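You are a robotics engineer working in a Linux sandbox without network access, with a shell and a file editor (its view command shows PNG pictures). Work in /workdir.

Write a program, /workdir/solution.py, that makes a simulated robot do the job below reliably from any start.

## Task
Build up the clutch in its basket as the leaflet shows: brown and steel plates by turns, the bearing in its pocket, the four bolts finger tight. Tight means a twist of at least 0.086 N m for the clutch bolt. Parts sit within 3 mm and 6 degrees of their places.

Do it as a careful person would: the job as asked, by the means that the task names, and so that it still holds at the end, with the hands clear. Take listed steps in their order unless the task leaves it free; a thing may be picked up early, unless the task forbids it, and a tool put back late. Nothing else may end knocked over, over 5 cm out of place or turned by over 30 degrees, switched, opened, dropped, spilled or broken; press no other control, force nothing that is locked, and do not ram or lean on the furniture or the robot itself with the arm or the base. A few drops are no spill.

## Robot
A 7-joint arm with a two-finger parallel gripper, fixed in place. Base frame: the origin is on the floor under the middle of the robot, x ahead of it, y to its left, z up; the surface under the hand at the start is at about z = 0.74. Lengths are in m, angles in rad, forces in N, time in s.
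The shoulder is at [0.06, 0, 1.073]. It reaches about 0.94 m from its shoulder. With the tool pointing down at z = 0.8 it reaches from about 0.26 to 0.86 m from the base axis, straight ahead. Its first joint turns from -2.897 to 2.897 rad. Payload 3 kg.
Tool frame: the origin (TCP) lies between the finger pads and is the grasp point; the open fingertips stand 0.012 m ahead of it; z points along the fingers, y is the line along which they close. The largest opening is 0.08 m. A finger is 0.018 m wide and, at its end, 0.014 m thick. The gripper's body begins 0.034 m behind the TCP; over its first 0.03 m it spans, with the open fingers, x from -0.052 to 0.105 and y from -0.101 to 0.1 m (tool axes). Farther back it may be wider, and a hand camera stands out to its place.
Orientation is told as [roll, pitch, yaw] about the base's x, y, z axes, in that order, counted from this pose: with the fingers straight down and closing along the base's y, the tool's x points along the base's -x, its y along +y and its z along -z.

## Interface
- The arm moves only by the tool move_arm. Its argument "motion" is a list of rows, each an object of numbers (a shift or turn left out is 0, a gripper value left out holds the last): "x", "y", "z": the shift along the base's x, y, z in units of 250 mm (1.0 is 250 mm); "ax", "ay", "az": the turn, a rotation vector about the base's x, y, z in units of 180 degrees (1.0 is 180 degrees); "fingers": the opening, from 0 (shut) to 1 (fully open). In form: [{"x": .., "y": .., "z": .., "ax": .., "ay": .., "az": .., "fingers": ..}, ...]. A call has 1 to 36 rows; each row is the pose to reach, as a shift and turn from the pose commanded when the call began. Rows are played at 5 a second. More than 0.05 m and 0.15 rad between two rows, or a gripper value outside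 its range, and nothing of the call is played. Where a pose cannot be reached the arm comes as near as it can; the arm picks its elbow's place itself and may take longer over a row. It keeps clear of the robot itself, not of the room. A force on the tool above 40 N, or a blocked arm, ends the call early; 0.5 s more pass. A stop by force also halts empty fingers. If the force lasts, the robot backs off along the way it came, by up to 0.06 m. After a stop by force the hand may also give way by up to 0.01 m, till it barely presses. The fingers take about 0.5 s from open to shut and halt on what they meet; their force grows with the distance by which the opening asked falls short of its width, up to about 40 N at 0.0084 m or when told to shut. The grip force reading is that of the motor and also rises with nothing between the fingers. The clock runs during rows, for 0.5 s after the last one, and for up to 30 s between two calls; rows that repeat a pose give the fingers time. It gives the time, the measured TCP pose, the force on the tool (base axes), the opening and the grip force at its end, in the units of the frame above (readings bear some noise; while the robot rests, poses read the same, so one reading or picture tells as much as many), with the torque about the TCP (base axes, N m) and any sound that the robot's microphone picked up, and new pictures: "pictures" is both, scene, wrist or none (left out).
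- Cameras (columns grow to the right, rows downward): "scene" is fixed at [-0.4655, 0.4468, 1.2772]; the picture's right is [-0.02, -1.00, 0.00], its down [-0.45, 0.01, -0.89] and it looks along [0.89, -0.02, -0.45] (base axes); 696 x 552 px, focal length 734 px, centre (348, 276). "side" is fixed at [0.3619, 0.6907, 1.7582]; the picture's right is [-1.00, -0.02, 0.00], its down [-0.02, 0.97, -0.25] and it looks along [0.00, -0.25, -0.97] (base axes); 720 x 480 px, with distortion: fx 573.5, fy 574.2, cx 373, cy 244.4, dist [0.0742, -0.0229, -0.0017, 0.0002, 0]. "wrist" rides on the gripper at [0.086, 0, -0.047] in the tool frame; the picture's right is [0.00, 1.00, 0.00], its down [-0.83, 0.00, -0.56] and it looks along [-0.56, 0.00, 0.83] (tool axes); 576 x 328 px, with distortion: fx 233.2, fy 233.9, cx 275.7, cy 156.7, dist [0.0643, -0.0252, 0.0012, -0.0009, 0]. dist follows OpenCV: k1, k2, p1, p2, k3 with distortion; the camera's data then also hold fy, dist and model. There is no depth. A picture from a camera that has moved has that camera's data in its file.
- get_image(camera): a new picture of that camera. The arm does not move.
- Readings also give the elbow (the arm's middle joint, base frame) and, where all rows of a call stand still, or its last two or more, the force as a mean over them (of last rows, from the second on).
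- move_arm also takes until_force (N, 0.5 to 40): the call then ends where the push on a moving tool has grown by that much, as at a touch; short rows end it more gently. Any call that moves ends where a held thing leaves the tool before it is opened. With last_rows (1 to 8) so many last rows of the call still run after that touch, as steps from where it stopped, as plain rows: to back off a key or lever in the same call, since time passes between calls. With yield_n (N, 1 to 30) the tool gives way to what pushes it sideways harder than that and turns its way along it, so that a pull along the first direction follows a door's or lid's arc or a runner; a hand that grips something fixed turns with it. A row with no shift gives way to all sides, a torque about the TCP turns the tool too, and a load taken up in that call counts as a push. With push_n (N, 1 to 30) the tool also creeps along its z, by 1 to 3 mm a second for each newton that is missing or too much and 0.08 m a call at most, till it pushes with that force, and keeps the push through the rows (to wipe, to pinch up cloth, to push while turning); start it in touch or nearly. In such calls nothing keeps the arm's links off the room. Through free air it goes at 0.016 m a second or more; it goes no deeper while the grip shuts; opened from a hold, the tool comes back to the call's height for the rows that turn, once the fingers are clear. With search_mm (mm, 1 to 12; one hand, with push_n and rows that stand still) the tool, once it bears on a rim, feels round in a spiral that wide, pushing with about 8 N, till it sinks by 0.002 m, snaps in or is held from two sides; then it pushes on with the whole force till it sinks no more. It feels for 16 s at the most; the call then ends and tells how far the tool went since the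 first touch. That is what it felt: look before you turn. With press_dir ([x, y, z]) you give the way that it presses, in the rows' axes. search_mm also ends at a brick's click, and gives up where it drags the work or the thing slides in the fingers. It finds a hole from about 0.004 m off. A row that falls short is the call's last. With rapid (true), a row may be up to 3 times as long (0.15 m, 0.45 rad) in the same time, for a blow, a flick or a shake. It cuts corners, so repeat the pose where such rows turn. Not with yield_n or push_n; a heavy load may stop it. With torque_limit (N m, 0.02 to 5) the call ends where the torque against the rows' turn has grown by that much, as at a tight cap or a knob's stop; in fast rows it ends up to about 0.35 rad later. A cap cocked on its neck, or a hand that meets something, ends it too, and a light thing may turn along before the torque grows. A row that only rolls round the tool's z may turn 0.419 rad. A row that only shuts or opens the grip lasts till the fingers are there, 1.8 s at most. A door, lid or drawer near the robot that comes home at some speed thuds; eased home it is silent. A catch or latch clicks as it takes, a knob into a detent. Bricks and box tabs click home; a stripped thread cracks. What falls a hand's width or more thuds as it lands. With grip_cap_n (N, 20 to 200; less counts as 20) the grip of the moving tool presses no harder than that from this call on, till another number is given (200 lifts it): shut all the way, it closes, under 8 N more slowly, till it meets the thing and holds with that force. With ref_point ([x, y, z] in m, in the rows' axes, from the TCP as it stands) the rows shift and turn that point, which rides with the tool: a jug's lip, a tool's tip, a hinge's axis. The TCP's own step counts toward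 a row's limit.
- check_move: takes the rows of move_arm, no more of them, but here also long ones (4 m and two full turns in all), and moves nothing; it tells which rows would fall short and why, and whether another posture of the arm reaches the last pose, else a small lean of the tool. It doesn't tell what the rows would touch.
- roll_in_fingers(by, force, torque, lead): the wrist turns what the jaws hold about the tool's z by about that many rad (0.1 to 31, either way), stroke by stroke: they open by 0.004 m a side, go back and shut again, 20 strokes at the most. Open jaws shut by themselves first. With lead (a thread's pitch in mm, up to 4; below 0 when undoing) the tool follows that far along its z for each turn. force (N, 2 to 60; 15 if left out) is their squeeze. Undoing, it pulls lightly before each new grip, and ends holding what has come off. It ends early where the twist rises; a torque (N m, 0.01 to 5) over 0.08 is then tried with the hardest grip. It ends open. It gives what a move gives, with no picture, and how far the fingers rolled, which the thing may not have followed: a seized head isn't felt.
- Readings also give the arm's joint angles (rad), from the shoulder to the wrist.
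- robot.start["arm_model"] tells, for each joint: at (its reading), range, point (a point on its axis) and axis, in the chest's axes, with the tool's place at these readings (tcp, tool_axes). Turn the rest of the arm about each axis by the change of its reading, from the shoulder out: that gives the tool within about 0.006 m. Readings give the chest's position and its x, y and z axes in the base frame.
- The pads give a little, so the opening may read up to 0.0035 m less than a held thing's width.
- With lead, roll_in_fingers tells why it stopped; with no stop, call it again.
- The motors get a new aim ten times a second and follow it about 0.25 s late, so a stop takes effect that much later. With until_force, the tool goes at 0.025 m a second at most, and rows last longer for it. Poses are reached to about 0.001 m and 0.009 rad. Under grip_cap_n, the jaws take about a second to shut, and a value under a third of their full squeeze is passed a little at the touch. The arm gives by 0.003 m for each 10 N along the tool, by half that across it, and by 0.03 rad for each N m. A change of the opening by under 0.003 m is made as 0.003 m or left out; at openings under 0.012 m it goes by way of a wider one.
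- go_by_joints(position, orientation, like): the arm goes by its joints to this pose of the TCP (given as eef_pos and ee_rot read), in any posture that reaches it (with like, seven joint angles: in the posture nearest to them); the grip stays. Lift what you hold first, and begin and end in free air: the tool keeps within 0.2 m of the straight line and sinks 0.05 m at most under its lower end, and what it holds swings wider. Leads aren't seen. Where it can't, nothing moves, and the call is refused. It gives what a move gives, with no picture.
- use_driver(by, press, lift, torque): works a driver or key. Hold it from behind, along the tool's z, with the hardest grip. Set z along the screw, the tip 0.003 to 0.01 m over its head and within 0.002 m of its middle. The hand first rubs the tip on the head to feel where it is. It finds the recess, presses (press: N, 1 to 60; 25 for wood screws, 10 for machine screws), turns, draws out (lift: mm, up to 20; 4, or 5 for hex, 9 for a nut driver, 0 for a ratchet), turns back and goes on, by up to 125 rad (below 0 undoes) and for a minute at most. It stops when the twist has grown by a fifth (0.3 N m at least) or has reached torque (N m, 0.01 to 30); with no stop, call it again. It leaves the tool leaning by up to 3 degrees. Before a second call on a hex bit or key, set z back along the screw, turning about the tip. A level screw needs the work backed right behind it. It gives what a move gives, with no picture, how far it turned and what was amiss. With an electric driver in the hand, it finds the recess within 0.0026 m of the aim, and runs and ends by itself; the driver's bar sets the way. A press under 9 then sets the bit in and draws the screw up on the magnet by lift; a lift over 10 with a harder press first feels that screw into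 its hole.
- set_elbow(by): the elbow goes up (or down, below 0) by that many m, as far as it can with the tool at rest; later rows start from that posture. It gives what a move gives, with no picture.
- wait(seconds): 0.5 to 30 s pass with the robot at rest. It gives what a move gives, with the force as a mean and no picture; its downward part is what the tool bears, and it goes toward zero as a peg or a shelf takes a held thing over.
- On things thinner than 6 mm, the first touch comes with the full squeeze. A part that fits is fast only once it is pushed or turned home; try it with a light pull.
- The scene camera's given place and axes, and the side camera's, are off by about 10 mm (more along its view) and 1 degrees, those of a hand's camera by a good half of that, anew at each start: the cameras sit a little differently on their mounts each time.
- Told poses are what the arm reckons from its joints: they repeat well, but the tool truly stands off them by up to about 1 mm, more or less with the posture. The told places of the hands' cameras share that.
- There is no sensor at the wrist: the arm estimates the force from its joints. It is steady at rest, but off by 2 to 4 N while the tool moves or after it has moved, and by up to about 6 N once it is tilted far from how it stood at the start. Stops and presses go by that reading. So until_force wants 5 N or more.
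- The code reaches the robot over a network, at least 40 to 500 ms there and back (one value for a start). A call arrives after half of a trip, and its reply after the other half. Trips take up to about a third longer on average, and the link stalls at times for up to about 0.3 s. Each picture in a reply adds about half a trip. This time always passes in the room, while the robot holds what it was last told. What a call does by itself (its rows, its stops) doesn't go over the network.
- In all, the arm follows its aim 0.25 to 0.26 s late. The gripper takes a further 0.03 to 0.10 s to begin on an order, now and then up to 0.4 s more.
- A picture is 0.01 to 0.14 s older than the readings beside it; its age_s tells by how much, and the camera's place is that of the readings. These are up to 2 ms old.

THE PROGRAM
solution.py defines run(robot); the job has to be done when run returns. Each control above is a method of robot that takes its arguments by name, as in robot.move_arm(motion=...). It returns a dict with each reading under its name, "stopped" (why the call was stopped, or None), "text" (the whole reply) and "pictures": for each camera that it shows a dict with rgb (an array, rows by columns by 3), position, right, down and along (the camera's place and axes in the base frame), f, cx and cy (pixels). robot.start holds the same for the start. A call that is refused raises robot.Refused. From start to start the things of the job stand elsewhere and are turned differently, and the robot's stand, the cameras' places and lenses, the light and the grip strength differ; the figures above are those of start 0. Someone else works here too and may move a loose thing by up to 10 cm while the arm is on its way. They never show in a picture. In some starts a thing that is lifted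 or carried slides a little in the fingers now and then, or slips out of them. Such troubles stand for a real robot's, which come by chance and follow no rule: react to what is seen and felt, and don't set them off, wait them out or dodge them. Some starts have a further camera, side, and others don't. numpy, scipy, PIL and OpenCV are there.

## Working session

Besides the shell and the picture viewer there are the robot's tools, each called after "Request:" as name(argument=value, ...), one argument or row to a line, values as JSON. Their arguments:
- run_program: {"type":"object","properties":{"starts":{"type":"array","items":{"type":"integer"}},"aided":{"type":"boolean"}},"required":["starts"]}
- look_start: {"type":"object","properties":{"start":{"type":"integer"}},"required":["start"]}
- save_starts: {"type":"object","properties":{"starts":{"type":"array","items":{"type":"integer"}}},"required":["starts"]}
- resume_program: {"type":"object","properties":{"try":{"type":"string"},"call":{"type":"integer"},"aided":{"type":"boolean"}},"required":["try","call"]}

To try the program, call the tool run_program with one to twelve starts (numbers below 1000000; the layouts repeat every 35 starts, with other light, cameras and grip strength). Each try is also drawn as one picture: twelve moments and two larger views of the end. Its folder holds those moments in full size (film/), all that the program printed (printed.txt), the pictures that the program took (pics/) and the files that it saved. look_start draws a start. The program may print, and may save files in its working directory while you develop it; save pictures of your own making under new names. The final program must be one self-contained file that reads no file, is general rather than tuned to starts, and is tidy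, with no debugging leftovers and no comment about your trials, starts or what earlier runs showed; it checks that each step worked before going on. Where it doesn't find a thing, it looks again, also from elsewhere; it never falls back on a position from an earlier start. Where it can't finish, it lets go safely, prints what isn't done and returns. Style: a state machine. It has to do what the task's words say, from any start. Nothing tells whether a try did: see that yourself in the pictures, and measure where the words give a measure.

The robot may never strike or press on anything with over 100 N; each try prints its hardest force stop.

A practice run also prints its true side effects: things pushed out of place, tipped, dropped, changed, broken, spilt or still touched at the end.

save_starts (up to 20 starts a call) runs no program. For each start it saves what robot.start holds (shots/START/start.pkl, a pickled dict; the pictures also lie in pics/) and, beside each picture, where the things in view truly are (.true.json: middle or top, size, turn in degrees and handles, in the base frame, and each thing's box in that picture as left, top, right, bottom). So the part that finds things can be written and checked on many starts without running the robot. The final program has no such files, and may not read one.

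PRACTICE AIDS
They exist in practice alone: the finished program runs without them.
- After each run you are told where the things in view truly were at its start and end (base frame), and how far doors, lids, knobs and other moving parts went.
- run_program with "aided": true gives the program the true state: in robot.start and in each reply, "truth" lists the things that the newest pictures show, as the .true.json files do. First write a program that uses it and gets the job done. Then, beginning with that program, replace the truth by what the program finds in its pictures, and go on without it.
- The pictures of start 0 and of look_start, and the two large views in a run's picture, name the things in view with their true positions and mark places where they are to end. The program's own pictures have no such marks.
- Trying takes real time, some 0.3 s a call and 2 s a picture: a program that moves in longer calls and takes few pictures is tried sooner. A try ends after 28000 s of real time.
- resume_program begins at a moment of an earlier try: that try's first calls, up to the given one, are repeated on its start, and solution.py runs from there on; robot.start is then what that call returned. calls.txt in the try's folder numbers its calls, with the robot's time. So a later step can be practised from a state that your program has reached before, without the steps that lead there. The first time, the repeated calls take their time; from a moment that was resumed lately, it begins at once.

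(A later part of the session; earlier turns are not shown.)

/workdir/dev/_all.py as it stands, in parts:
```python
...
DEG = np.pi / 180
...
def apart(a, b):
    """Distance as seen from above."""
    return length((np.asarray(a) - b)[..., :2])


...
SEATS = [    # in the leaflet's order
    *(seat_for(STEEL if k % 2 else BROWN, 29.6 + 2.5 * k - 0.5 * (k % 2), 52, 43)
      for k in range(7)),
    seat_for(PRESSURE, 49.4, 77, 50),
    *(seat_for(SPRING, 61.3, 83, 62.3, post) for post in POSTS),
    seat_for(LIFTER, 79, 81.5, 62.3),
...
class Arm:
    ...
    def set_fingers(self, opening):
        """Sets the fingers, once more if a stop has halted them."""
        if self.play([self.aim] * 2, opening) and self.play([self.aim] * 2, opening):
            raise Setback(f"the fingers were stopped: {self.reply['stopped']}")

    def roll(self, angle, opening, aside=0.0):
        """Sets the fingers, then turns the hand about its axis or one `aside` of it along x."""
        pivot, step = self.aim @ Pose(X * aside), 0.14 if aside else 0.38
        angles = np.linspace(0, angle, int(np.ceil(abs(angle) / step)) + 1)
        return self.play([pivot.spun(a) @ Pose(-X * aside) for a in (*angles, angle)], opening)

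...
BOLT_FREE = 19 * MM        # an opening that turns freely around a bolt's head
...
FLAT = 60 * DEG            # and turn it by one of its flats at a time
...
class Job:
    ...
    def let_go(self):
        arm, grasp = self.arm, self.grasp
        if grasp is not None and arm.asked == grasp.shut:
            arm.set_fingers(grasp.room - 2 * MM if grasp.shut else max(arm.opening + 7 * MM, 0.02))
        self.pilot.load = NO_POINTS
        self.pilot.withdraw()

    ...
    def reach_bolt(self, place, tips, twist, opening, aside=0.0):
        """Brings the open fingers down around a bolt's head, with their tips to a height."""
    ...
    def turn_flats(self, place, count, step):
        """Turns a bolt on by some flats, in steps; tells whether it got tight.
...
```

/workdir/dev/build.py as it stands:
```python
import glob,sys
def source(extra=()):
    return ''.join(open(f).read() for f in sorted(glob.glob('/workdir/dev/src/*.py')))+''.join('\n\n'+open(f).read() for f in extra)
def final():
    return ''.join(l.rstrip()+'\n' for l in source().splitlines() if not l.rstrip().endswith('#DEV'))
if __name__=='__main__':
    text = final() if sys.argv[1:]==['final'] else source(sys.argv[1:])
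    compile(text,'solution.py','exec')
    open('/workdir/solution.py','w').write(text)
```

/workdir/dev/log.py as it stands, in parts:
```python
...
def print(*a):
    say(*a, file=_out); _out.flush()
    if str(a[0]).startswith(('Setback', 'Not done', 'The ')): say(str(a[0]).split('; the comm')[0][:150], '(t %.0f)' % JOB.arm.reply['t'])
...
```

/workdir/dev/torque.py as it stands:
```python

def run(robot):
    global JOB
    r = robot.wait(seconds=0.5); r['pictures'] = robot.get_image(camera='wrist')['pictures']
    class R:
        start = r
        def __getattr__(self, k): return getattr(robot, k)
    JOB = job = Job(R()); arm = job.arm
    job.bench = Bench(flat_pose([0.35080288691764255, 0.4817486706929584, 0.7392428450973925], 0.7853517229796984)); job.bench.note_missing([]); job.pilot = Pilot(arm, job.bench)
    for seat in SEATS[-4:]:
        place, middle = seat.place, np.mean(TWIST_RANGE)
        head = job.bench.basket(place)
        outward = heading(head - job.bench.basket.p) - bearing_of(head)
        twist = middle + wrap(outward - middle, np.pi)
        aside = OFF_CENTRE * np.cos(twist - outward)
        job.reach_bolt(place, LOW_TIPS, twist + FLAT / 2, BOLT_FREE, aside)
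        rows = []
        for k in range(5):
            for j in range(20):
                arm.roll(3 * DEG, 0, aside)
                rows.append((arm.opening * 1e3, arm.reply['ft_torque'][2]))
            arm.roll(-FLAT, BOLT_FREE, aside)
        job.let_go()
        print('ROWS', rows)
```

```bash
cd /workdir/runs; for r in 015 016 017; do echo == $r; tail -32 ${r}_start0/solution.py | cut -c1-200 | head -32; grep -h -E "^>|^\{|stopped:" ${r}_start0/log.txt | cut -c1-200 | tail -24; done
```

```text
== 015
        bolt_height(arm, basket, 0)
        arm.move(Pose(basket(POSTS[0] + Z * (0.0905 + 0.012)), arm.aim.R), rest=3)
        for k in range(6):
            r = arm.call('roll_in_fingers', by=9.4, lead=1.0, force=15, torque=0.12); show(r)
            bolt_height(arm, basket, 0)
            if r['stopped'] or r['fingers rolled'] < 9: print(r['text']); break
    finally:
        dump((basket.p, basket.yaw, arm.mount.p, arm.mount.R))


def yaws(robot):
    r = robot.move_arm(motion=[{}], pictures='wrist')
    return [t['yaw'] for t in r['truth'] if 'bolt' in t['name'] and t['centre'][2] > 0.8]
def torque(robot):
    v = [robot.move_arm(motion=[{}])['ft_torque'][2] for _ in range(6)]
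    return np.round([np.mean(v), np.std(v)], 3) * 1e3
def profile(robot, arm, step, n):
    print('free', torque(robot))
    arm.set_fingers(0); arm.move(arm.aim, rest=2)
    for k in range(n):
        print('>', round(arm.pose.yaw / DEG, 1), torque(robot), round(arm.opening * 1e3, 1), yaws(robot), arm.reply['ft_force'], arm.reply.get('sound'))
        arm.move(arm.aim.spun(step), rest=2)
    arm.set_fingers(0.02)
    print('free', torque(robot), yaws(robot))
def run(robot):
    arm, basket = setup(robot)
    try:
        home = Pose(basket(POSTS[0] + Z * (0.0858 + 0.012)), hand_turn(basket.yaw + (45 + 22) * DEG))
        arm.move(home, rest=3); arm.settle_at(home)
        profile(robot, arm, 4 * DEG, 18)
    finally:
        dump((basket.p, basket.yaw, arm.mount.p, arm.mount.R))
> -68.0 [-117.   14.] 12.0 [-175.0] [3.7, 0.4, -1.6] None
> -72.1 [-20.  18.] 11.2 [-165.0] [3.6, 0.5, -0.8] None
> -76.0 [72. 20.] 10.7 [-167.0] [2.2, 1.1, -0.7] None
> -79.9 [100.  13.] 10.7 [-171.0] [2.2, 1.5, -1.1] None
> -83.8 [-22.  17.] 10.7 [-174.0] [2.3, 1.0, -0.5] None
> -88.0 [-30.  22.] 10.7 [-178.0] [1.9, 1.5, -0.6] None
> -91.8 [-10.  10.] 10.7 [178.0] [2.0, 1.7, -0.7] None
> -95.9 [75. 10.] 10.7 [174.0] [2.5, 1.3, -1.0] None
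> -99.7 [-85.  11.] 10.7 [170.0] [1.8, 0.8, -0.7] None
> -103.9 [-38.   7.] 10.7 [166.0] [2.5, 0.3, -1.0] None
> -108.0 [-15.  13.] 10.7 [162.0] [2.5, 0.4, -0.7] None
> -111.8 [32. 11.] 10.7 [158.0] [3.4, 0.7, -0.5] None
> -115.9 [30. 10.] 10.7 [154.0] [3.1, 1.1, -0.4] None
> -119.8 [20.  8.] 10.7 [150.0] [2.8, 1.2, -0.4] None
> -123.7 [47.  7.] 10.7 [146.0] [2.9, 1.3, -0.5] None
> -127.9 [112.   9.] 10.9 [143.0] [3.0, 1.9, -0.9] None
> -131.7 [-53.   9.] 10.9 [139.0] [2.5, 1.2, -1.0] None
> -135.6 [117.  11.] 10.9 [135.0] [2.4, 0.3, -0.1] None
== 016
        bolt_height(arm, basket, 0)
        arm.move(Pose(basket(POSTS[0] + Z * (0.092 + 0.012)), arm.aim.R), rest=3)
        bolt_height(arm, basket, 0)
        arm.move(Pose(basket(POSTS[0] + Z * (0.0905 + 0.012)), arm.aim.R), rest=3)
        for k in range(6):
            r = arm.call('roll_in_fingers', by=9.4, lead=1.0, force=15, torque=0.12); show(r)
            bolt_height(arm, basket, 0)
            if r['stopped'] or r['fingers rolled'] < 9: print(r['text']); break
    finally:
        dump((basket.p, basket.yaw, arm.mount.p, arm.mount.R))


def yaws(robot):
    r = robot.move_arm(motion=[{}], pictures='wrist')
    return [t['yaw'] for t in r['truth'] if 'bolt' in t['name'] and t['centre'][2] > 0.8]
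def profile(robot, arm, n):
    arm.set_fingers(0); arm.move(arm.aim, rest=2)
    for k in range(n):
        v = []
        for j in range(8):
            arm.move(arm.aim.spun(1 * DEG), rest=1); v.append(arm.reply['ft_torque'][2])
        print('>', round(arm.pose.yaw / DEG, 1), np.round([np.mean(v), np.std(v)], 3) * 1e3, round(arm.opening * 1e3, 1), yaws(robot), arm.reply['ft_force'], arm.reply.get('sound'))
    arm.set_fingers(0.02)
    print('free', yaws(robot))
def run(robot):
    arm, basket = setup(robot)
    try:
        home = Pose(basket(POSTS[0] + Z * (0.0862 + 0.012)), hand_turn(basket.yaw + (45 + 30) * DEG))
        arm.move(home, rest=3); arm.settle_at(home)
        profile(robot, arm, 18)
    finally:
        dump((basket.p, basket.yaw, arm.mount.p, arm.mount.R))
> -68.2 [ 9. 43.] 11.7 [-179.0] [1.2, 0.7, 0.4] None
> -76.1 [-69.  56.] 11.2 [-179.0] [1.0, 1.7, -0.4] None
> -83.9 [-75.  73.] 10.7 [-174.0] [1.3, 1.7, -1.5] None
> -91.9 [-5. 84.] 10.7 [178.0] [1.4, 1.1, -1.3] None
> -99.8 [31. 45.] 10.7 [170.0] [1.2, 0.7, -1.6] None
> -107.8 [-25.  38.] 10.7 [162.0] [1.0, 0.3, -2.1] None
> -115.8 [-13.  55.] 10.7 [155.0] [2.1, 1.3, -1.8] None
> -123.7 [31. 51.] 10.7 [147.0] [1.7, 0.8, -1.7] None
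> -131.7 [55. 48.] 10.7 [139.0] [1.5, -0.4, -2.4] None
> -139.7 [98. 79.] 10.7 [131.0] [2.2, 0.4, -2.0] None
> -147.8 [90. 77.] 10.9 [123.0] [-1.1, 0.1, -1.5] None
> -155.7 [85. 57.] 10.9 [116.0] [-1.7, -1.1, -1.8] None
> -163.9 [18. 48.] 10.9 [108.0] [-1.7, -0.8, -2.2] None
> -171.6 [151.  61.] 10.9 [100.0] [-2.0, -1.1, -2.4] None
> -179.6 [130.  75.] 10.9 [93.0] [-1.5, -0.7, -1.6] None
> 172.3 [61. 40.] 10.9 [85.0] [-1.5, -1.2, -1.8] None
> 164.3 [131.  55.] 10.9 [77.0] [-2.1, -0.9, -1.5] None
> 156.2 [75. 71.] 10.9 [70.0] [-2.4, -0.4, -0.6] None
== 017
        bolt_height(arm, basket, 0)
        arm.move(Pose(basket(POSTS[0] + Z * (0.0905 + 0.012)), arm.aim.R), rest=3)
        for k in range(6):
            r = arm.call('roll_in_fingers', by=9.4, lead=1.0, force=15, torque=0.12); show(r)
            bolt_height(arm, basket, 0)
            if r['stopped'] or r['fingers rolled'] < 9: print(r['text']); break
    finally:
        dump((basket.p, basket.yaw, arm.mount.p, arm.mount.R))


def yaws(robot):
    r = robot.move_arm(motion=[{}], pictures='wrist')
    return [(t['yaw'], t['foot_top_z']) for t in r['truth'] if ('bolt' in t['name'] or 'lifter' in t['name']) and t['centre'][2] > 0.8]
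def profile(robot, arm, n):
    arm.set_fingers(0); arm.move(arm.aim, rest=2)
    for k in range(n):
        v = []
        for j in range(10):
            arm.move(arm.aim.spun(3 * DEG), rest=1); v.append(arm.reply['ft_torque'][2])
            if arm.reply.get('sound') or 'crack' in arm.reply['text']: print(arm.reply['text'])
        print('>', round(arm.pose.yaw / DEG, 1), np.round([np.mean(v), np.std(v)], 3) * 1e3, round(arm.opening * 1e3, 1), yaws(robot), arm.reply['ft_force'])
    arm.set_fingers(0.02)
def run(robot):
    arm, basket = setup(robot)
    try:
        for k in range(3):
            home = Pose(basket(POSTS[0] + Z * (0.0862 + 0.012)), hand_turn(basket.yaw + (45 + 66) * DEG))
            arm.move(home, rest=3); arm.settle_at(home)
            profile(robot, arm, 6)
            bolt_height(arm, basket, 0)
    finally:
        dump((basket.p, basket.yaw, arm.mount.p, arm.mount.R))
> -53.8 [160.  81.] 11.7 [(135.0, [0.813, 0.819]), (59.0, [0.807, 0.83])] [2.5, 1.5, -0.8]
> -84.1 [-38.  99.] 10.9 [(135.0, [0.813, 0.819]), (60.0, [0.807, 0.83])] [2.4, 1.0, -0.5]
> -113.6 [65. 80.] 11.4 [(135.0, [0.813, 0.819]), (52.0, [0.807, 0.83])] [1.6, 1.2, -0.5]
> -144.3 [68. 72.] 11.4 [(135.0, [0.813, 0.819]), (50.0, [0.807, 0.83])] [2.6, -0.2, -1.9]
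> -173.8 [ 15. 130.] 11.2 [(135.0, [0.813, 0.819]), (46.0, [0.807, 0.83])] [-0.4, 0.3, -0.4]
> 155.9 [48. 84.] 11.7 [(135.0, [0.813, 0.819]), (44.0, [0.807, 0.83])] [0.8, 1.0, -0.8]
> 74.8 [ 1. 10.] 10.7 [(135.0, [0.813, 0.819]), (44.0, [0.807, 0.83])] [-1.7, 1.4, -0.9]
> 74.8 [ 7. 14.] 10.7 [(135.0, [0.813, 0.819]), (44.0, [0.807, 0.83])] [-1.6, 1.2, -0.9]
> 74.8 [-3. 10.] 10.7 [(135.0, [0.813, 0.819]), (44.0, [0.807, 0.83])] [-1.4, 1.2, -0.9]
> 74.8 [16. 16.] 10.7 [(135.0, [0.813, 0.819]), (44.0, [0.807, 0.83])] [-1.4, 1.4, -0.9]
> 74.8 [13.  9.] 10.7 [(135.0, [0.813, 0.819]), (44.0, [0.807, 0.83])] [-1.5, 1.7, -1.0]
> 74.8 [-6. 17.] 10.7 [(135.0, [0.813, 0.819]), (44.0, [0.807, 0.83])] [-1.3, 1.8, -1.0]
> -53.9 [ -2. 200.] 10.9 [(135.0, [0.813, 0.819]), (43.0, [0.807, 0.83])] [2.0, 0.7, -0.6]
> -83.8 [69. 60.] 12.0 [(135.0, [0.813, 0.819]), (39.0, [0.807, 0.83])] [0.8, 0.4, -2.0]
> -113.6 [-81. 109.] 10.9 [(135.0, [0.813, 0.819]), (39.0, [0.807, 0.83])] [1.3, 0.8, -1.1]
> -143.9 [115.  51.] 12.0 [(135.0, [0.813, 0.819]), (34.0, [0.807, 0.83])] [-0.1, 0.2, -1.4]
> -174.1 [-89.  96.] 10.9 [(135.0, [0.813, 0.819]), (35.0, [0.807, 0.83])] [1.3, 0.3, -1.8]
> 156.1 [103.  63.] 11.7 [(135.0, [0.813, 0.819]), (30.0, [0.807, 0.83])] [1.5, 0.3, -1.5]
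```

```bash
cd /workdir/dev; python3 - <<'EOF'
s = open('torque.py').read()
a = s.index("        rows = []")
s = s[:a] + '''        rows = []
        def yaws():
            t = robot.get_image(camera='wrist')['truth']; t = t if isinstance(t, list) else sum((list(v) for v in t.values()), [])
            return [x['yaw'] for x in t if 'bolt' in x['name'] and apart(np.array(x['centre']), head) < 0.005]
        print('YAW', yaws())
        for k, opening in enumerate([BOLT_FREE] * 2 + [0] * 5 + [BOLT_FREE]):
            rows = []
            for j in range(30):
                arm.roll(2 * DEG, opening, aside)
                rows.append((arm.opening * 1e3, arm.reply['ft_torque'][2]))
            print('ROWS', k, yaws(), rows)
            arm.roll(-FLAT, BOLT_FREE, aside)
        job.let_go()
'''
s = s.replace('for seat in SEATS[-4:]', 'for seat in SEATS[-4:-2]')
open('torque2.py', 'w').write(s)
EOF
python3 build.py log.py torque2.py
```

```text
(no output)
```

Request:
resume_program(
  try="046_start144",
  call=845,
  aided=true,
)

```text
start 144: the program ran to its end; ended at 2469 s after 529 calls; force stops 0; side effects: none; picture: runs/048_start144/film.png
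truly, at the start (base frame, m): friction plate middle [0.257, 0.37, 0.752], turned -40.0 degrees; steel plate middle [0.396, 0.216, 0.751], turned -47.0 degrees; friction plate middle [0.09, 0.535, 0.752], turned -45.0 degrees; steel plate middle [0.494, 0.305, 0.751], turned -45.0 degrees; friction plate middle [0.191, 0.63, 0.752], turned -45.0 degrees; steel plate middle [0.581, 0.437, 0.747], turned -40.0 degrees; friction plate middle [0.278, 0.723, 0.752], turned -45.0 degrees; pressure plate middle [0.368, 0.647, 0.749], turned -38.0 degrees; clutch spring middle [0.431, 0.575, 0.752], turned 155.0 degrees; clutch spring middle [0.138, 0.376, 0.752], turned 95.0 degrees; clutch spring middle [0.273, 0.542, 0.752], turned 146.0 degrees; clutch spring middle [0.465, 0.547, 0.752], turned -93.0 degrees; lifter plate middle [0.153, 0.447, 0.753], turned -51.0 degrees; release bearing middle [0.353, 0.294, 0.745], turned 134.0 degrees; clutch bolt middle [0.369, 0.394, 0.748], turned 0.0 degrees; clutch bolt middle [0.413, 0.338, 0.748], turned -76.0 degrees
truly, at the end (base frame, m): friction plate middle [0.351, 0.482, 0.767], turned 45.0 degrees; friction plate middle [0.351, 0.482, 0.772], turned -45.0 degrees; friction plate middle [0.35, 0.481, 0.777], turned -45.0 degrees; friction plate middle [0.349, 0.481, 0.782], turned -45.0 degrees; pressure plate middle [0.349, 0.481, 0.793], turned -45.0 degrees; clutch spring middle [0.375, 0.482, 0.801], turned 156.0 degrees; clutch spring middle [0.324, 0.482, 0.801], turned 139.0 degrees; clutch spring middle [0.35, 0.456, 0.801], turned -82.0 degrees; lifter plate middle [0.349, 0.481, 0.816], turned 45.0 degrees; release bearing middle [0.349, 0.482, 0.82], turned 127.0 degrees; clutch bolt middle [0.35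, 0.457, 0.818], turned -80.0 degrees; clutch bolt middle [0.35, 0.507, 0.818], turned -25.0 degrees; clutch bolt middle [0.325, 0.482, 0.819], turned -177.0 degrees; clutch bolt middle [0.375, 0.482, 0.819], turned 0.0 degrees; leaflet middle [0.602, 0.675, 0.873], turned -48.0 degrees; roller weight middle [0.57, 0.216, 0.751], turned -45.0 degrees
```

```bash
cd /workdir/dev; cat > z9.py <<'EOF'
import re, sys, numpy as np
t = open('/workdir/runs/%s/log.txt' % sys.argv[1]).read()
for l in t.splitlines():
    if l.startswith('YAW'): print(l)
    m = re.match(r'ROWS (\d+) (\[.*?\]) (.*)', l)
    if m:
        w, q = np.array(eval(m.group(3))).T
        print(m.group(1), m.group(2), 'mean %.3f' % q.mean(), 'q', ' '.join('%5.2f' % x for x in q.reshape(6, -1).mean(1)), ' w', ' '.join('%.1f' % x for x in w.reshape(6, -1)[:, -1]))
EOF
python3 z9.py 048_start144
```

```text
YAW [154.0]
0 [154.0] mean 0.101 q  0.09  0.10  0.09  0.16  0.07  0.10  w 19.2 19.2 19.2 19.2 19.2 19.2
1 [154.0] mean 0.063 q  0.06  0.06  0.05  0.11  0.04  0.06  w 19.2 19.2 19.2 19.2 19.2 19.2
2 [91.0] mean 0.051 q  0.07  0.06  0.11  0.03  0.02  0.01  w 11.4 11.4 11.4 11.4 11.4 11.4
3 [32.0] mean 0.072 q  0.09  0.05  0.09  0.09  0.05  0.06  w 11.4 11.4 11.4 11.4 11.4 11.4
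4 [-18.0] mean 0.113 q  0.05  0.10  0.17  0.07  0.18  0.10  w 11.2 11.2 11.2 11.2 11.2 11.7
5 [-22.0] mean 0.060 q  0.09  0.10  0.02  0.04 -0.03  0.13  w 12.3 12.6 12.3 11.8 11.1 11.4
6 [-25.0] mean 0.073 q  0.16  0.14  0.09  0.01  0.01  0.03  w 12.2 12.6 12.6 12.1 11.2 11.3
7 [-25.0] mean 0.064 q  0.04  0.09  0.04  0.09  0.02  0.11  w 19.2 19.2 19.2 19.2 19.2 19.2
YAW [90.0]
0 [90.0] mean 0.047 q  0.09  0.00  0.04  0.08  0.04  0.03  w 19.2 19.2 19.2 19.2 19.2 19.2
1 [90.0] mean 0.060 q  0.08  0.09  0.12  0.01  0.03  0.04  w 19.2 19.2 19.2 19.2 19.2 19.2
2 [30.0] mean 0.083 q  0.06  0.11  0.11  0.04  0.07  0.11  w 11.1 11.1 11.1 11.1 11.1 11.1
3 [-29.0] mean 0.076 q  0.08  0.13  0.04  0.14  0.00  0.06  w 11.1 11.1 11.1 11.1 11.1 11.1
4 [-77.0] mean 0.110 q  0.07  0.14  0.11  0.07  0.20  0.07  w 11.1 11.1 11.1 11.2 11.3 12.0
5 [-79.0] mean 0.105 q  0.14  0.08  0.05  0.00  0.09  0.26  w 12.5 12.6 12.3 11.4 11.1 11.7
6 [-80.0] mean 0.089 q  0.15  0.08  0.02  0.01  0.05  0.21  w 12.3 12.6 12.3 11.7 11.1 11.6
7 [-80.0] mean 0.053 q  0.04  0.11  0.02  0.04  0.07  0.03  w 18.6 18.6 18.7 18.6 18.6 18.6
```

```bash
cd /workdir/dev; tail -4 ../runs/046_start144/calls.txt; python3 - <<'EOF'
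s = open('torque2.py').read()
a = s.index("        for k, opening in enumerate")
s = s[:a] + '''        def read():
            return np.mean([robot.wait(seconds=0.5)['ft_torque'][2] for _ in range(3)])
        for j in range(30):
            arm.roll(2 * DEG, BOLT_FREE, aside)
            a = read(); arm.set_fingers(0); b = read(); w = arm.opening
            arm.set_fingers(0.017); c = read()
            print('STEP', j * 2, 'w %.1f twist %.3f %.3f' % (w * 1e3, b - a, b - c), yaws())
        job.let_go()
'''
open('torque3.py', 'w').write(s)
EOF
python3 build.py log.py torque3.py
```

```text
965 1938.1 s check_move
966 1940.5 s move_arm
967 1940.8 s get_image
968 1944.0 s move_arm
```

Request:
resume_program(
  try="046_start144",
  call=967,
  aided=true,
)

```text
start 144: the program ran to its end; ended at 2920 s after 796 calls; force stops 0; side effects: none; picture: runs/049_start144/film.png
truly, at the start (base frame, m): friction plate middle [0.257, 0.37, 0.752], turned -40.0 degrees; steel plate middle [0.396, 0.216, 0.751], turned -47.0 degrees; friction plate middle [0.09, 0.535, 0.752], turned -45.0 degrees; steel plate middle [0.494, 0.305, 0.751], turned -45.0 degrees; friction plate middle [0.191, 0.63, 0.752], turned -45.0 degrees; steel plate middle [0.581, 0.437, 0.747], turned -40.0 degrees; friction plate middle [0.278, 0.723, 0.752], turned -45.0 degrees; pressure plate middle [0.368, 0.647, 0.749], turned -38.0 degrees; clutch spring middle [0.431, 0.575, 0.752], turned 155.0 degrees; clutch spring middle [0.138, 0.376, 0.752], turned 95.0 degrees; clutch spring middle [0.273, 0.542, 0.752], turned 146.0 degrees; clutch spring middle [0.465, 0.547, 0.752], turned -93.0 degrees; lifter plate middle [0.153, 0.447, 0.753], turned -51.0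 degrees; release bearing middle [0.353, 0.294, 0.745], turned 134.0 degrees; clutch bolt middle [0.369, 0.394, 0.748], turned 0.0 degrees; clutch bolt middle [0.413, 0.338, 0.748], turned -76.0 degrees
truly, at the end (base frame, m): friction plate middle [0.351, 0.482, 0.767], turned 45.0 degrees; friction plate middle [0.351, 0.482, 0.772], turned -45.0 degrees; friction plate middle [0.35, 0.481, 0.777], turned -45.0 degrees; friction plate middle [0.35, 0.481, 0.782], turned -45.0 degrees; pressure plate middle [0.349, 0.481, 0.793], turned -45.0 degrees; clutch spring middle [0.375, 0.482, 0.801], turned 157.0 degrees; clutch spring middle [0.324, 0.482, 0.801], turned 139.0 degrees; clutch spring middle [0.35, 0.456, 0.801], turned -82.0 degrees; lifter plate middle [0.349, 0.481, 0.816], turned 45.0 degrees; release bearing middle [0.349, 0.481, 0.82], turned 127.0 degrees; clutch bolt middle [0.35, 0.457, 0.818], turned -79.0 degrees; clutch bolt middle [0.35, 0.507, 0.818], turned -21.0 degrees; clutch bolt middle [0.325, 0.482, 0.818], turned -26.0 degrees; clutch bolt middle [0.375, 0.482, 0.818], turned 159.0 degrees; leaflet middle [0.602, 0.675, 0.873], turned -48.0 degrees; roller weight middle [0.57, 0.216, 0.751], turned -45.0 degrees
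```

```bash
grep -E '^(STEP|YAW)' /workdir/runs/049_start144/log.txt | sed 's/STEP //' | paste - - | column -t | cut -c1-150
```

```text
bash: column: command not found
```

```bash
grep -E '^(STEP|YAW)' /workdir/runs/049_start144/log.txt | sed 's/STEP //; s/twist //' > /tmp/s.txt; paste <(head -31 /tmp/s.txt) <(tail -31 /tmp/s.txt)
```

```text
YAW [-19.0]	YAW [-78.0]
0 w 12.1 0.057 0.063 [-19.0]	0 w 12.0 0.223 0.067 [-79.0]
2 w 12.2 0.067 0.047 [-20.0]	2 w 12.1 -0.013 -0.017 [-79.0]
4 w 12.2 0.117 0.033 [-20.0]	4 w 12.2 0.100 0.077 [-79.0]
6 w 12.3 0.010 0.100 [-20.0]	6 w 12.3 -0.013 0.017 [-79.0]
8 w 12.3 0.030 -0.013 [-20.0]	8 w 12.3 0.030 0.033 [-79.0]
10 w 12.7 0.010 0.017 [-20.0]	10 w 12.5 0.043 0.050 [-79.0]
12 w 12.7 0.020 0.000 [-20.0]	12 w 12.5 0.083 0.047 [-79.0]
14 w 12.7 0.100 0.050 [-20.0]	14 w 12.6 0.020 0.010 [-79.0]
16 w 12.7 0.083 0.073 [-20.0]	16 w 12.6 -0.080 0.027 [-79.0]
18 w 12.7 -0.003 0.000 [-20.0]	18 w 12.6 0.087 -0.003 [-79.0]
20 w 12.7 0.013 -0.030 [-20.0]	20 w 12.6 0.020 -0.007 [-79.0]
22 w 12.7 -0.077 0.007 [-20.0]	22 w 12.6 -0.013 0.007 [-79.0]
24 w 12.7 -0.017 -0.003 [-20.0]	24 w 12.5 -0.077 -0.023 [-79.0]
26 w 12.7 -0.010 -0.007 [-20.0]	26 w 12.5 -0.077 0.043 [-79.0]
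28 w 12.6 -0.037 -0.007 [-20.0]	28 w 12.3 -0.047 -0.040 [-79.0]
30 w 12.3 0.010 -0.030 [-19.0]	30 w 12.3 -0.003 -0.050 [-78.0]
32 w 12.2 0.007 0.040 [-19.0]	32 w 12.1 -0.110 -0.033 [-78.0]
34 w 12.1 -0.170 -0.190 [-19.0]	34 w 12.0 -0.087 -0.047 [-78.0]
36 w 12.0 -0.207 -0.267 [-18.0]	36 w 11.8 -0.073 0.107 [-77.0]
38 w 11.4 0.130 0.063 [-17.0]	38 w 11.4 -0.057 -0.037 [-77.0]
40 w 11.4 -0.090 0.133 [-14.0]	40 w 11.4 -0.093 -0.093 [-76.0]
42 w 11.4 -0.063 0.093 [-14.0]	42 w 11.2 -0.163 -0.280 [-76.0]
44 w 11.4 -0.027 -0.027 [-15.0]	44 w 11.1 0.050 -0.097 [-76.0]
46 w 11.4 0.010 0.053 [-16.0]	46 w 11.1 0.010 -0.070 [-76.0]
48 w 11.4 0.143 0.193 [-17.0]	48 w 11.2 0.197 0.227 [-76.0]
50 w 11.4 0.007 -0.030 [-19.0]	50 w 11.4 0.070 0.007 [-77.0]
52 w 11.6 0.167 0.310 [-20.0]	52 w 11.4 0.133 -0.027 [-78.0]
54 w 11.4 0.080 -0.007 [-21.0]	54 w 11.4 0.043 0.017 [-78.0]
56 w 11.7 -0.107 -0.080 [-21.0]	56 w 11.7 0.043 -0.010 [-79.0]
58 w 11.7 0.067 0.133 [-21.0]	58 w 11.8 0.073 0.047 [-79.0]
```

```bash
cd /workdir/dev; python3 - <<'EOF'
s = open('torque2.py').read()
a = s.index("        job.reach_bolt(")
b = s.index("        def yaws")
c = s.index("        print('YAW', yaws())")
s = s[:a] + s[b:c] + '''        tight = job.turn_flats(place, 18, 10 * DEG)
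        print('YAW first', tight, '%.1f' % (arm.opening * 1e3), yaws())
        for k in range(6):
            arm.roll(-20 * DEG, BOLT_FREE, aside)
            arm.roll(20 * DEG, 0, aside)
            print('YAW again', k, '%.1f' % (arm.opening * 1e3), yaws())
        for k in range(4):
            arm.roll(-15 * DEG, 0, aside); w = arm.opening
            arm.roll(15 * DEG, 0, aside)
            print('YAW shut', k, '%.1f %.1f' % (w * 1e3, arm.opening * 1e3), yaws())
        arm.set_fingers(BOLT_FREE)
        print('YAW free', yaws())
        job.let_go()
'''
open('torque4.py', 'w').write(s)
EOF
python3 build.py log.py torque4.py
```

```text
(no output)
```

Request:
resume_program(
  try="046_start144",
  call=845,
  aided=true,
)

```text
start 144: the program ran to its end; ended at 1904 s after 121 calls; force stops 0; side effects: none; picture: runs/050_start144/film.png
truly, at the start (base frame, m): friction plate middle [0.257, 0.37, 0.752], turned -40.0 degrees; steel plate middle [0.396, 0.216, 0.751], turned -47.0 degrees; friction plate middle [0.09, 0.535, 0.752], turned -45.0 degrees; steel plate middle [0.494, 0.305, 0.751], turned -45.0 degrees; friction plate middle [0.191, 0.63, 0.752], turned -45.0 degrees; steel plate middle [0.581, 0.437, 0.747], turned -40.0 degrees; friction plate middle [0.278, 0.723, 0.752], turned -45.0 degrees; pressure plate middle [0.368, 0.647, 0.749], turned -38.0 degrees; clutch spring middle [0.431, 0.575, 0.752], turned 155.0 degrees; clutch spring middle [0.138, 0.376, 0.752], turned 95.0 degrees; clutch spring middle [0.273, 0.542, 0.752], turned 146.0 degrees; clutch spring middle [0.465, 0.547, 0.752], turned -93.0 degrees; lifter plate middle [0.153, 0.447, 0.753], turned -51.0 degrees; release bearing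 middle [0.353, 0.294, 0.745], turned 134.0 degrees; clutch bolt middle [0.369, 0.394, 0.748], turned 0.0 degrees; clutch bolt middle [0.413, 0.338, 0.748], turned -76.0 degrees
truly, at the end (base frame, m): friction plate middle [0.351, 0.482, 0.767], turned 45.0 degrees; friction plate middle [0.351, 0.482, 0.772], turned -45.0 degrees; friction plate middle [0.35, 0.481, 0.777], turned -45.0 degrees; friction plate middle [0.349, 0.481, 0.782], turned -45.0 degrees; pressure plate middle [0.349, 0.481, 0.793], turned -45.0 degrees; clutch spring middle [0.375, 0.482, 0.801], turned 157.0 degrees; clutch spring middle [0.324, 0.482, 0.801], turned 139.0 degrees; clutch spring middle [0.35, 0.456, 0.801], turned -82.0 degrees; lifter plate middle [0.349, 0.481, 0.816], turned 45.0 degrees; release bearing middle [0.35, 0.481, 0.82], turned 127.0 degrees; clutch bolt middle [0.35, 0.457, 0.818], turned -81.0 degrees; clutch bolt middle [0.35, 0.507, 0.818], turned -25.0 degrees; clutch bolt middle [0.325, 0.482, 0.819], turned -177.0 degrees; clutch bolt middle [0.375, 0.482, 0.819], turned 0.0 degrees; leaflet middle [0.602, 0.675, 0.873], turned -48.0 degrees; roller weight middle [0.57, 0.216, 0.751], turned -45.0 degrees
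```

```bash
grep -E '^YAW' /workdir/runs/050_start144/log.txt
```

```text
YAW first True 12.5 [-18.0]
YAW again 0 12.3 [-20.0]
YAW again 1 12.3 [-20.0]
YAW again 2 12.3 [-21.0]
YAW again 3 12.3 [-22.0]
YAW again 4 12.3 [-22.0]
YAW again 5 12.2 [-23.0]
YAW shut 0 11.1 12.2 [-24.0]
YAW shut 1 11.1 12.1 [-24.0]
YAW shut 2 11.1 12.1 [-25.0]
YAW shut 3 11.1 12.1 [-25.0]
YAW free [-25.0]
YAW first True 12.5 [-79.0]
YAW again 0 12.3 [-79.0]
YAW again 1 12.3 [-79.0]
YAW again 2 12.3 [-79.0]
YAW again 3 12.3 [-80.0]
YAW again 4 12.3 [-80.0]
YAW again 5 12.3 [-80.0]
YAW shut 0 11.3 12.3 [-80.0]
YAW shut 1 11.3 12.3 [-80.0]
YAW shut 2 11.3 12.3 [-81.0]
YAW shut 3 11.2 12.3 [-81.0]
YAW free [-81.0]
```

```bash
cd /workdir/dev; ls; wc -l src/*; grep -n "def turn_flats" -A75 src/j_job.py
```

```text
D.py
R.py
S.py
_all.py
after.pkl
ba0.py
before.pkl
build.py
cases.pkl
col0.py
common.py
ctx.sh
dimfit.py
dims1.py
dims2.py
dims3.py
dl.sh
done.py
drop.py
dropcfg.py
e1.py
e10.py
e11.py
e12.py
e13.py
e2.py
e3.py
e4.py
e5.py
e6.py
e7.py
e8.py
e9.py
ed.py
fk.py
flip.py
keep_028.py
last.sh
lg.sh
lib0.py
log.py
misalign.py
ok.txt
pr.py
press.py
replan.py
resume.py
sheet.py
show.py
src
src_028
src_033
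src_037
src_039
src_044
st.py
t1.py
t10.py
t11.py
t12.py
t13.py
t14.py
t15.py
t16.py
t2.py
t3.py
t4.py
t5.py
t6.py
t7.py
t8.py
t9.py
top.py
torque.py
torque2.py
torque3.py
torque4.py
u1.py
u10.py
u11.py
u12.py
u13.py
u14.py
u15.py
u16.py
u17.py
u2.py
u3.py
u4.py
u5.py
u6.py
u7.py
u8.out
u8.py
u9.py
unused.py
x1.py
x10.py
x11.py
x12.py
x13.py
x2.py
x3.py
x4.py
x5.py
x6.py
x7.py
x8.py
x9.py
y1.py
y2.py
y3.py
y4.py
y5.py
y6.py
y7.py
z1.out
z1.py
z2.py
z3.py
z4.py
z5.py
z6.py
z7.py
z8.py
z9.py
   115 src/a_geometry.py
    99 src/b_shapes.py
    83 src/c_parts.py
   285 src/d_vision.py
    97 src/e_kinds.py
   201 src/f_arm.py
   252 src/g_bench.py
   265 src/h_find.py
   321 src/i_grasp.py
   455 src/j_job.py
  2173 total
378:    def turn_flats(self, place, count, step):
379-        """Turns a bolt on by some flats, in steps; tells whether it got tight.
380-
381-        Then it stands fast, and its head prises the hardest grip open.
382-        """
383-        arm, least, middle = self.arm, OPEN, np.mean(TWIST_RANGE)
384-        head = self.bench.basket(place)
385-        outward = heading(head - self.bench.basket.p) - bearing_of(head)
386-        twist = middle + wrap(outward - middle, np.pi)
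387-        aside = OFF_CENTRE * np.cos(twist - outward)
388-        self.reach_bolt(place, LOW_TIPS, twist + FLAT / 2, BOLT_FREE, aside)
389-        for _ in range(count):
390-            for _ in range(round(FLAT / step)):
391-                if arm.roll(step, 0, aside) or arm.opening < BOLT.width / 2:
392-                    raise Setback("the fingers lost the bolt's head")
393-                print(f"   tighten w {arm.opening * 1e3:.1f} torque {arm.reply['ft_torque'][2]} F {arm.reply['ft_force']} off {(self.bench.basket.inverse()(arm.pose(X * aside)) - place) * 1e3}")  #DEV
394-                least = min(least, arm.opening)
395-                if arm.opening > least + PRISED:
396-                    return True
397-            if arm.roll(-FLAT, BOLT_FREE, aside):
398-                raise Setback(f"the hand met something: {arm.reply['stopped']}")
399-        return False
400-
401-    def tighten(self):
402-        if not self.loose:
403-            return self.check_bearing
404-        if not self.turn_flats(self.loose[0].place, 18, 10 * DEG):
405-            raise Setback("the bolt does not get tight")
406-        self.loose.pop(0)
407-        self.setbacks = 0
408-        self.let_go()
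409-        return self.tighten
410-
411-    def check_bearing(self):
412-        """Looks whether the bearing has stayed in its pocket while bolts were turned."""
413-        if not self.sits_in(BEARING_SEAT):
414-            self.todo.insert(0, BEARING_SEAT)
415-            self.bench.note_missing(self.todo)
416-            self.astray = True
417-            raise Setback("the bearing has left its pocket")
418-        return self.choose if self.todo or self.loose else self.finish
419-
420-    # ---- ends
421-
422-    def recover(self):
423-        """Frees the hand after a setback, and goes on from what it then finds."""
424-        if self.pilot is None:
425-            return self.find_basket
426-        self.arm.call("wait", seconds=1)
427-        if self.holding:
428-            self.pilot.withdraw()
429-            upright_bolt = self.kind is BOLT and self.part.tilt < 45 * DEG
430-            return self.carry_to_bore if upright_bolt and self.seat is not BORE else self.put_down
431-        self.let_go()
432-        self.pilot.straighten()
433-        if not self.todo:
434-            return self.tighten
435-        if self.seat not in (None, BORE):
436-            return self.verify
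437-        return self.search_basket if self.astray else self.survey
438-
439-    def finish(self):
440-        with contextlib.suppress(*self.troubles):
441-            self.pilot.rise(0.1)
442-        print("The clutch is built up and its bolts are tight.")
443-
444-    def give_up(self):
445-        if self.pilot is not None:
446-            with contextlib.suppress(*self.troubles):
447-                if self.holding:
448-                    self.pilot.lower(self.height_of(self.held))
449-                self.let_go()
450-        missing = [f"{seat.kind.name} not fitted" for seat in self.todo]
451-        print("Not done:", "; ".join(missing + ["bolt not tightened"] * len(self.loose)))
452-
453-
```

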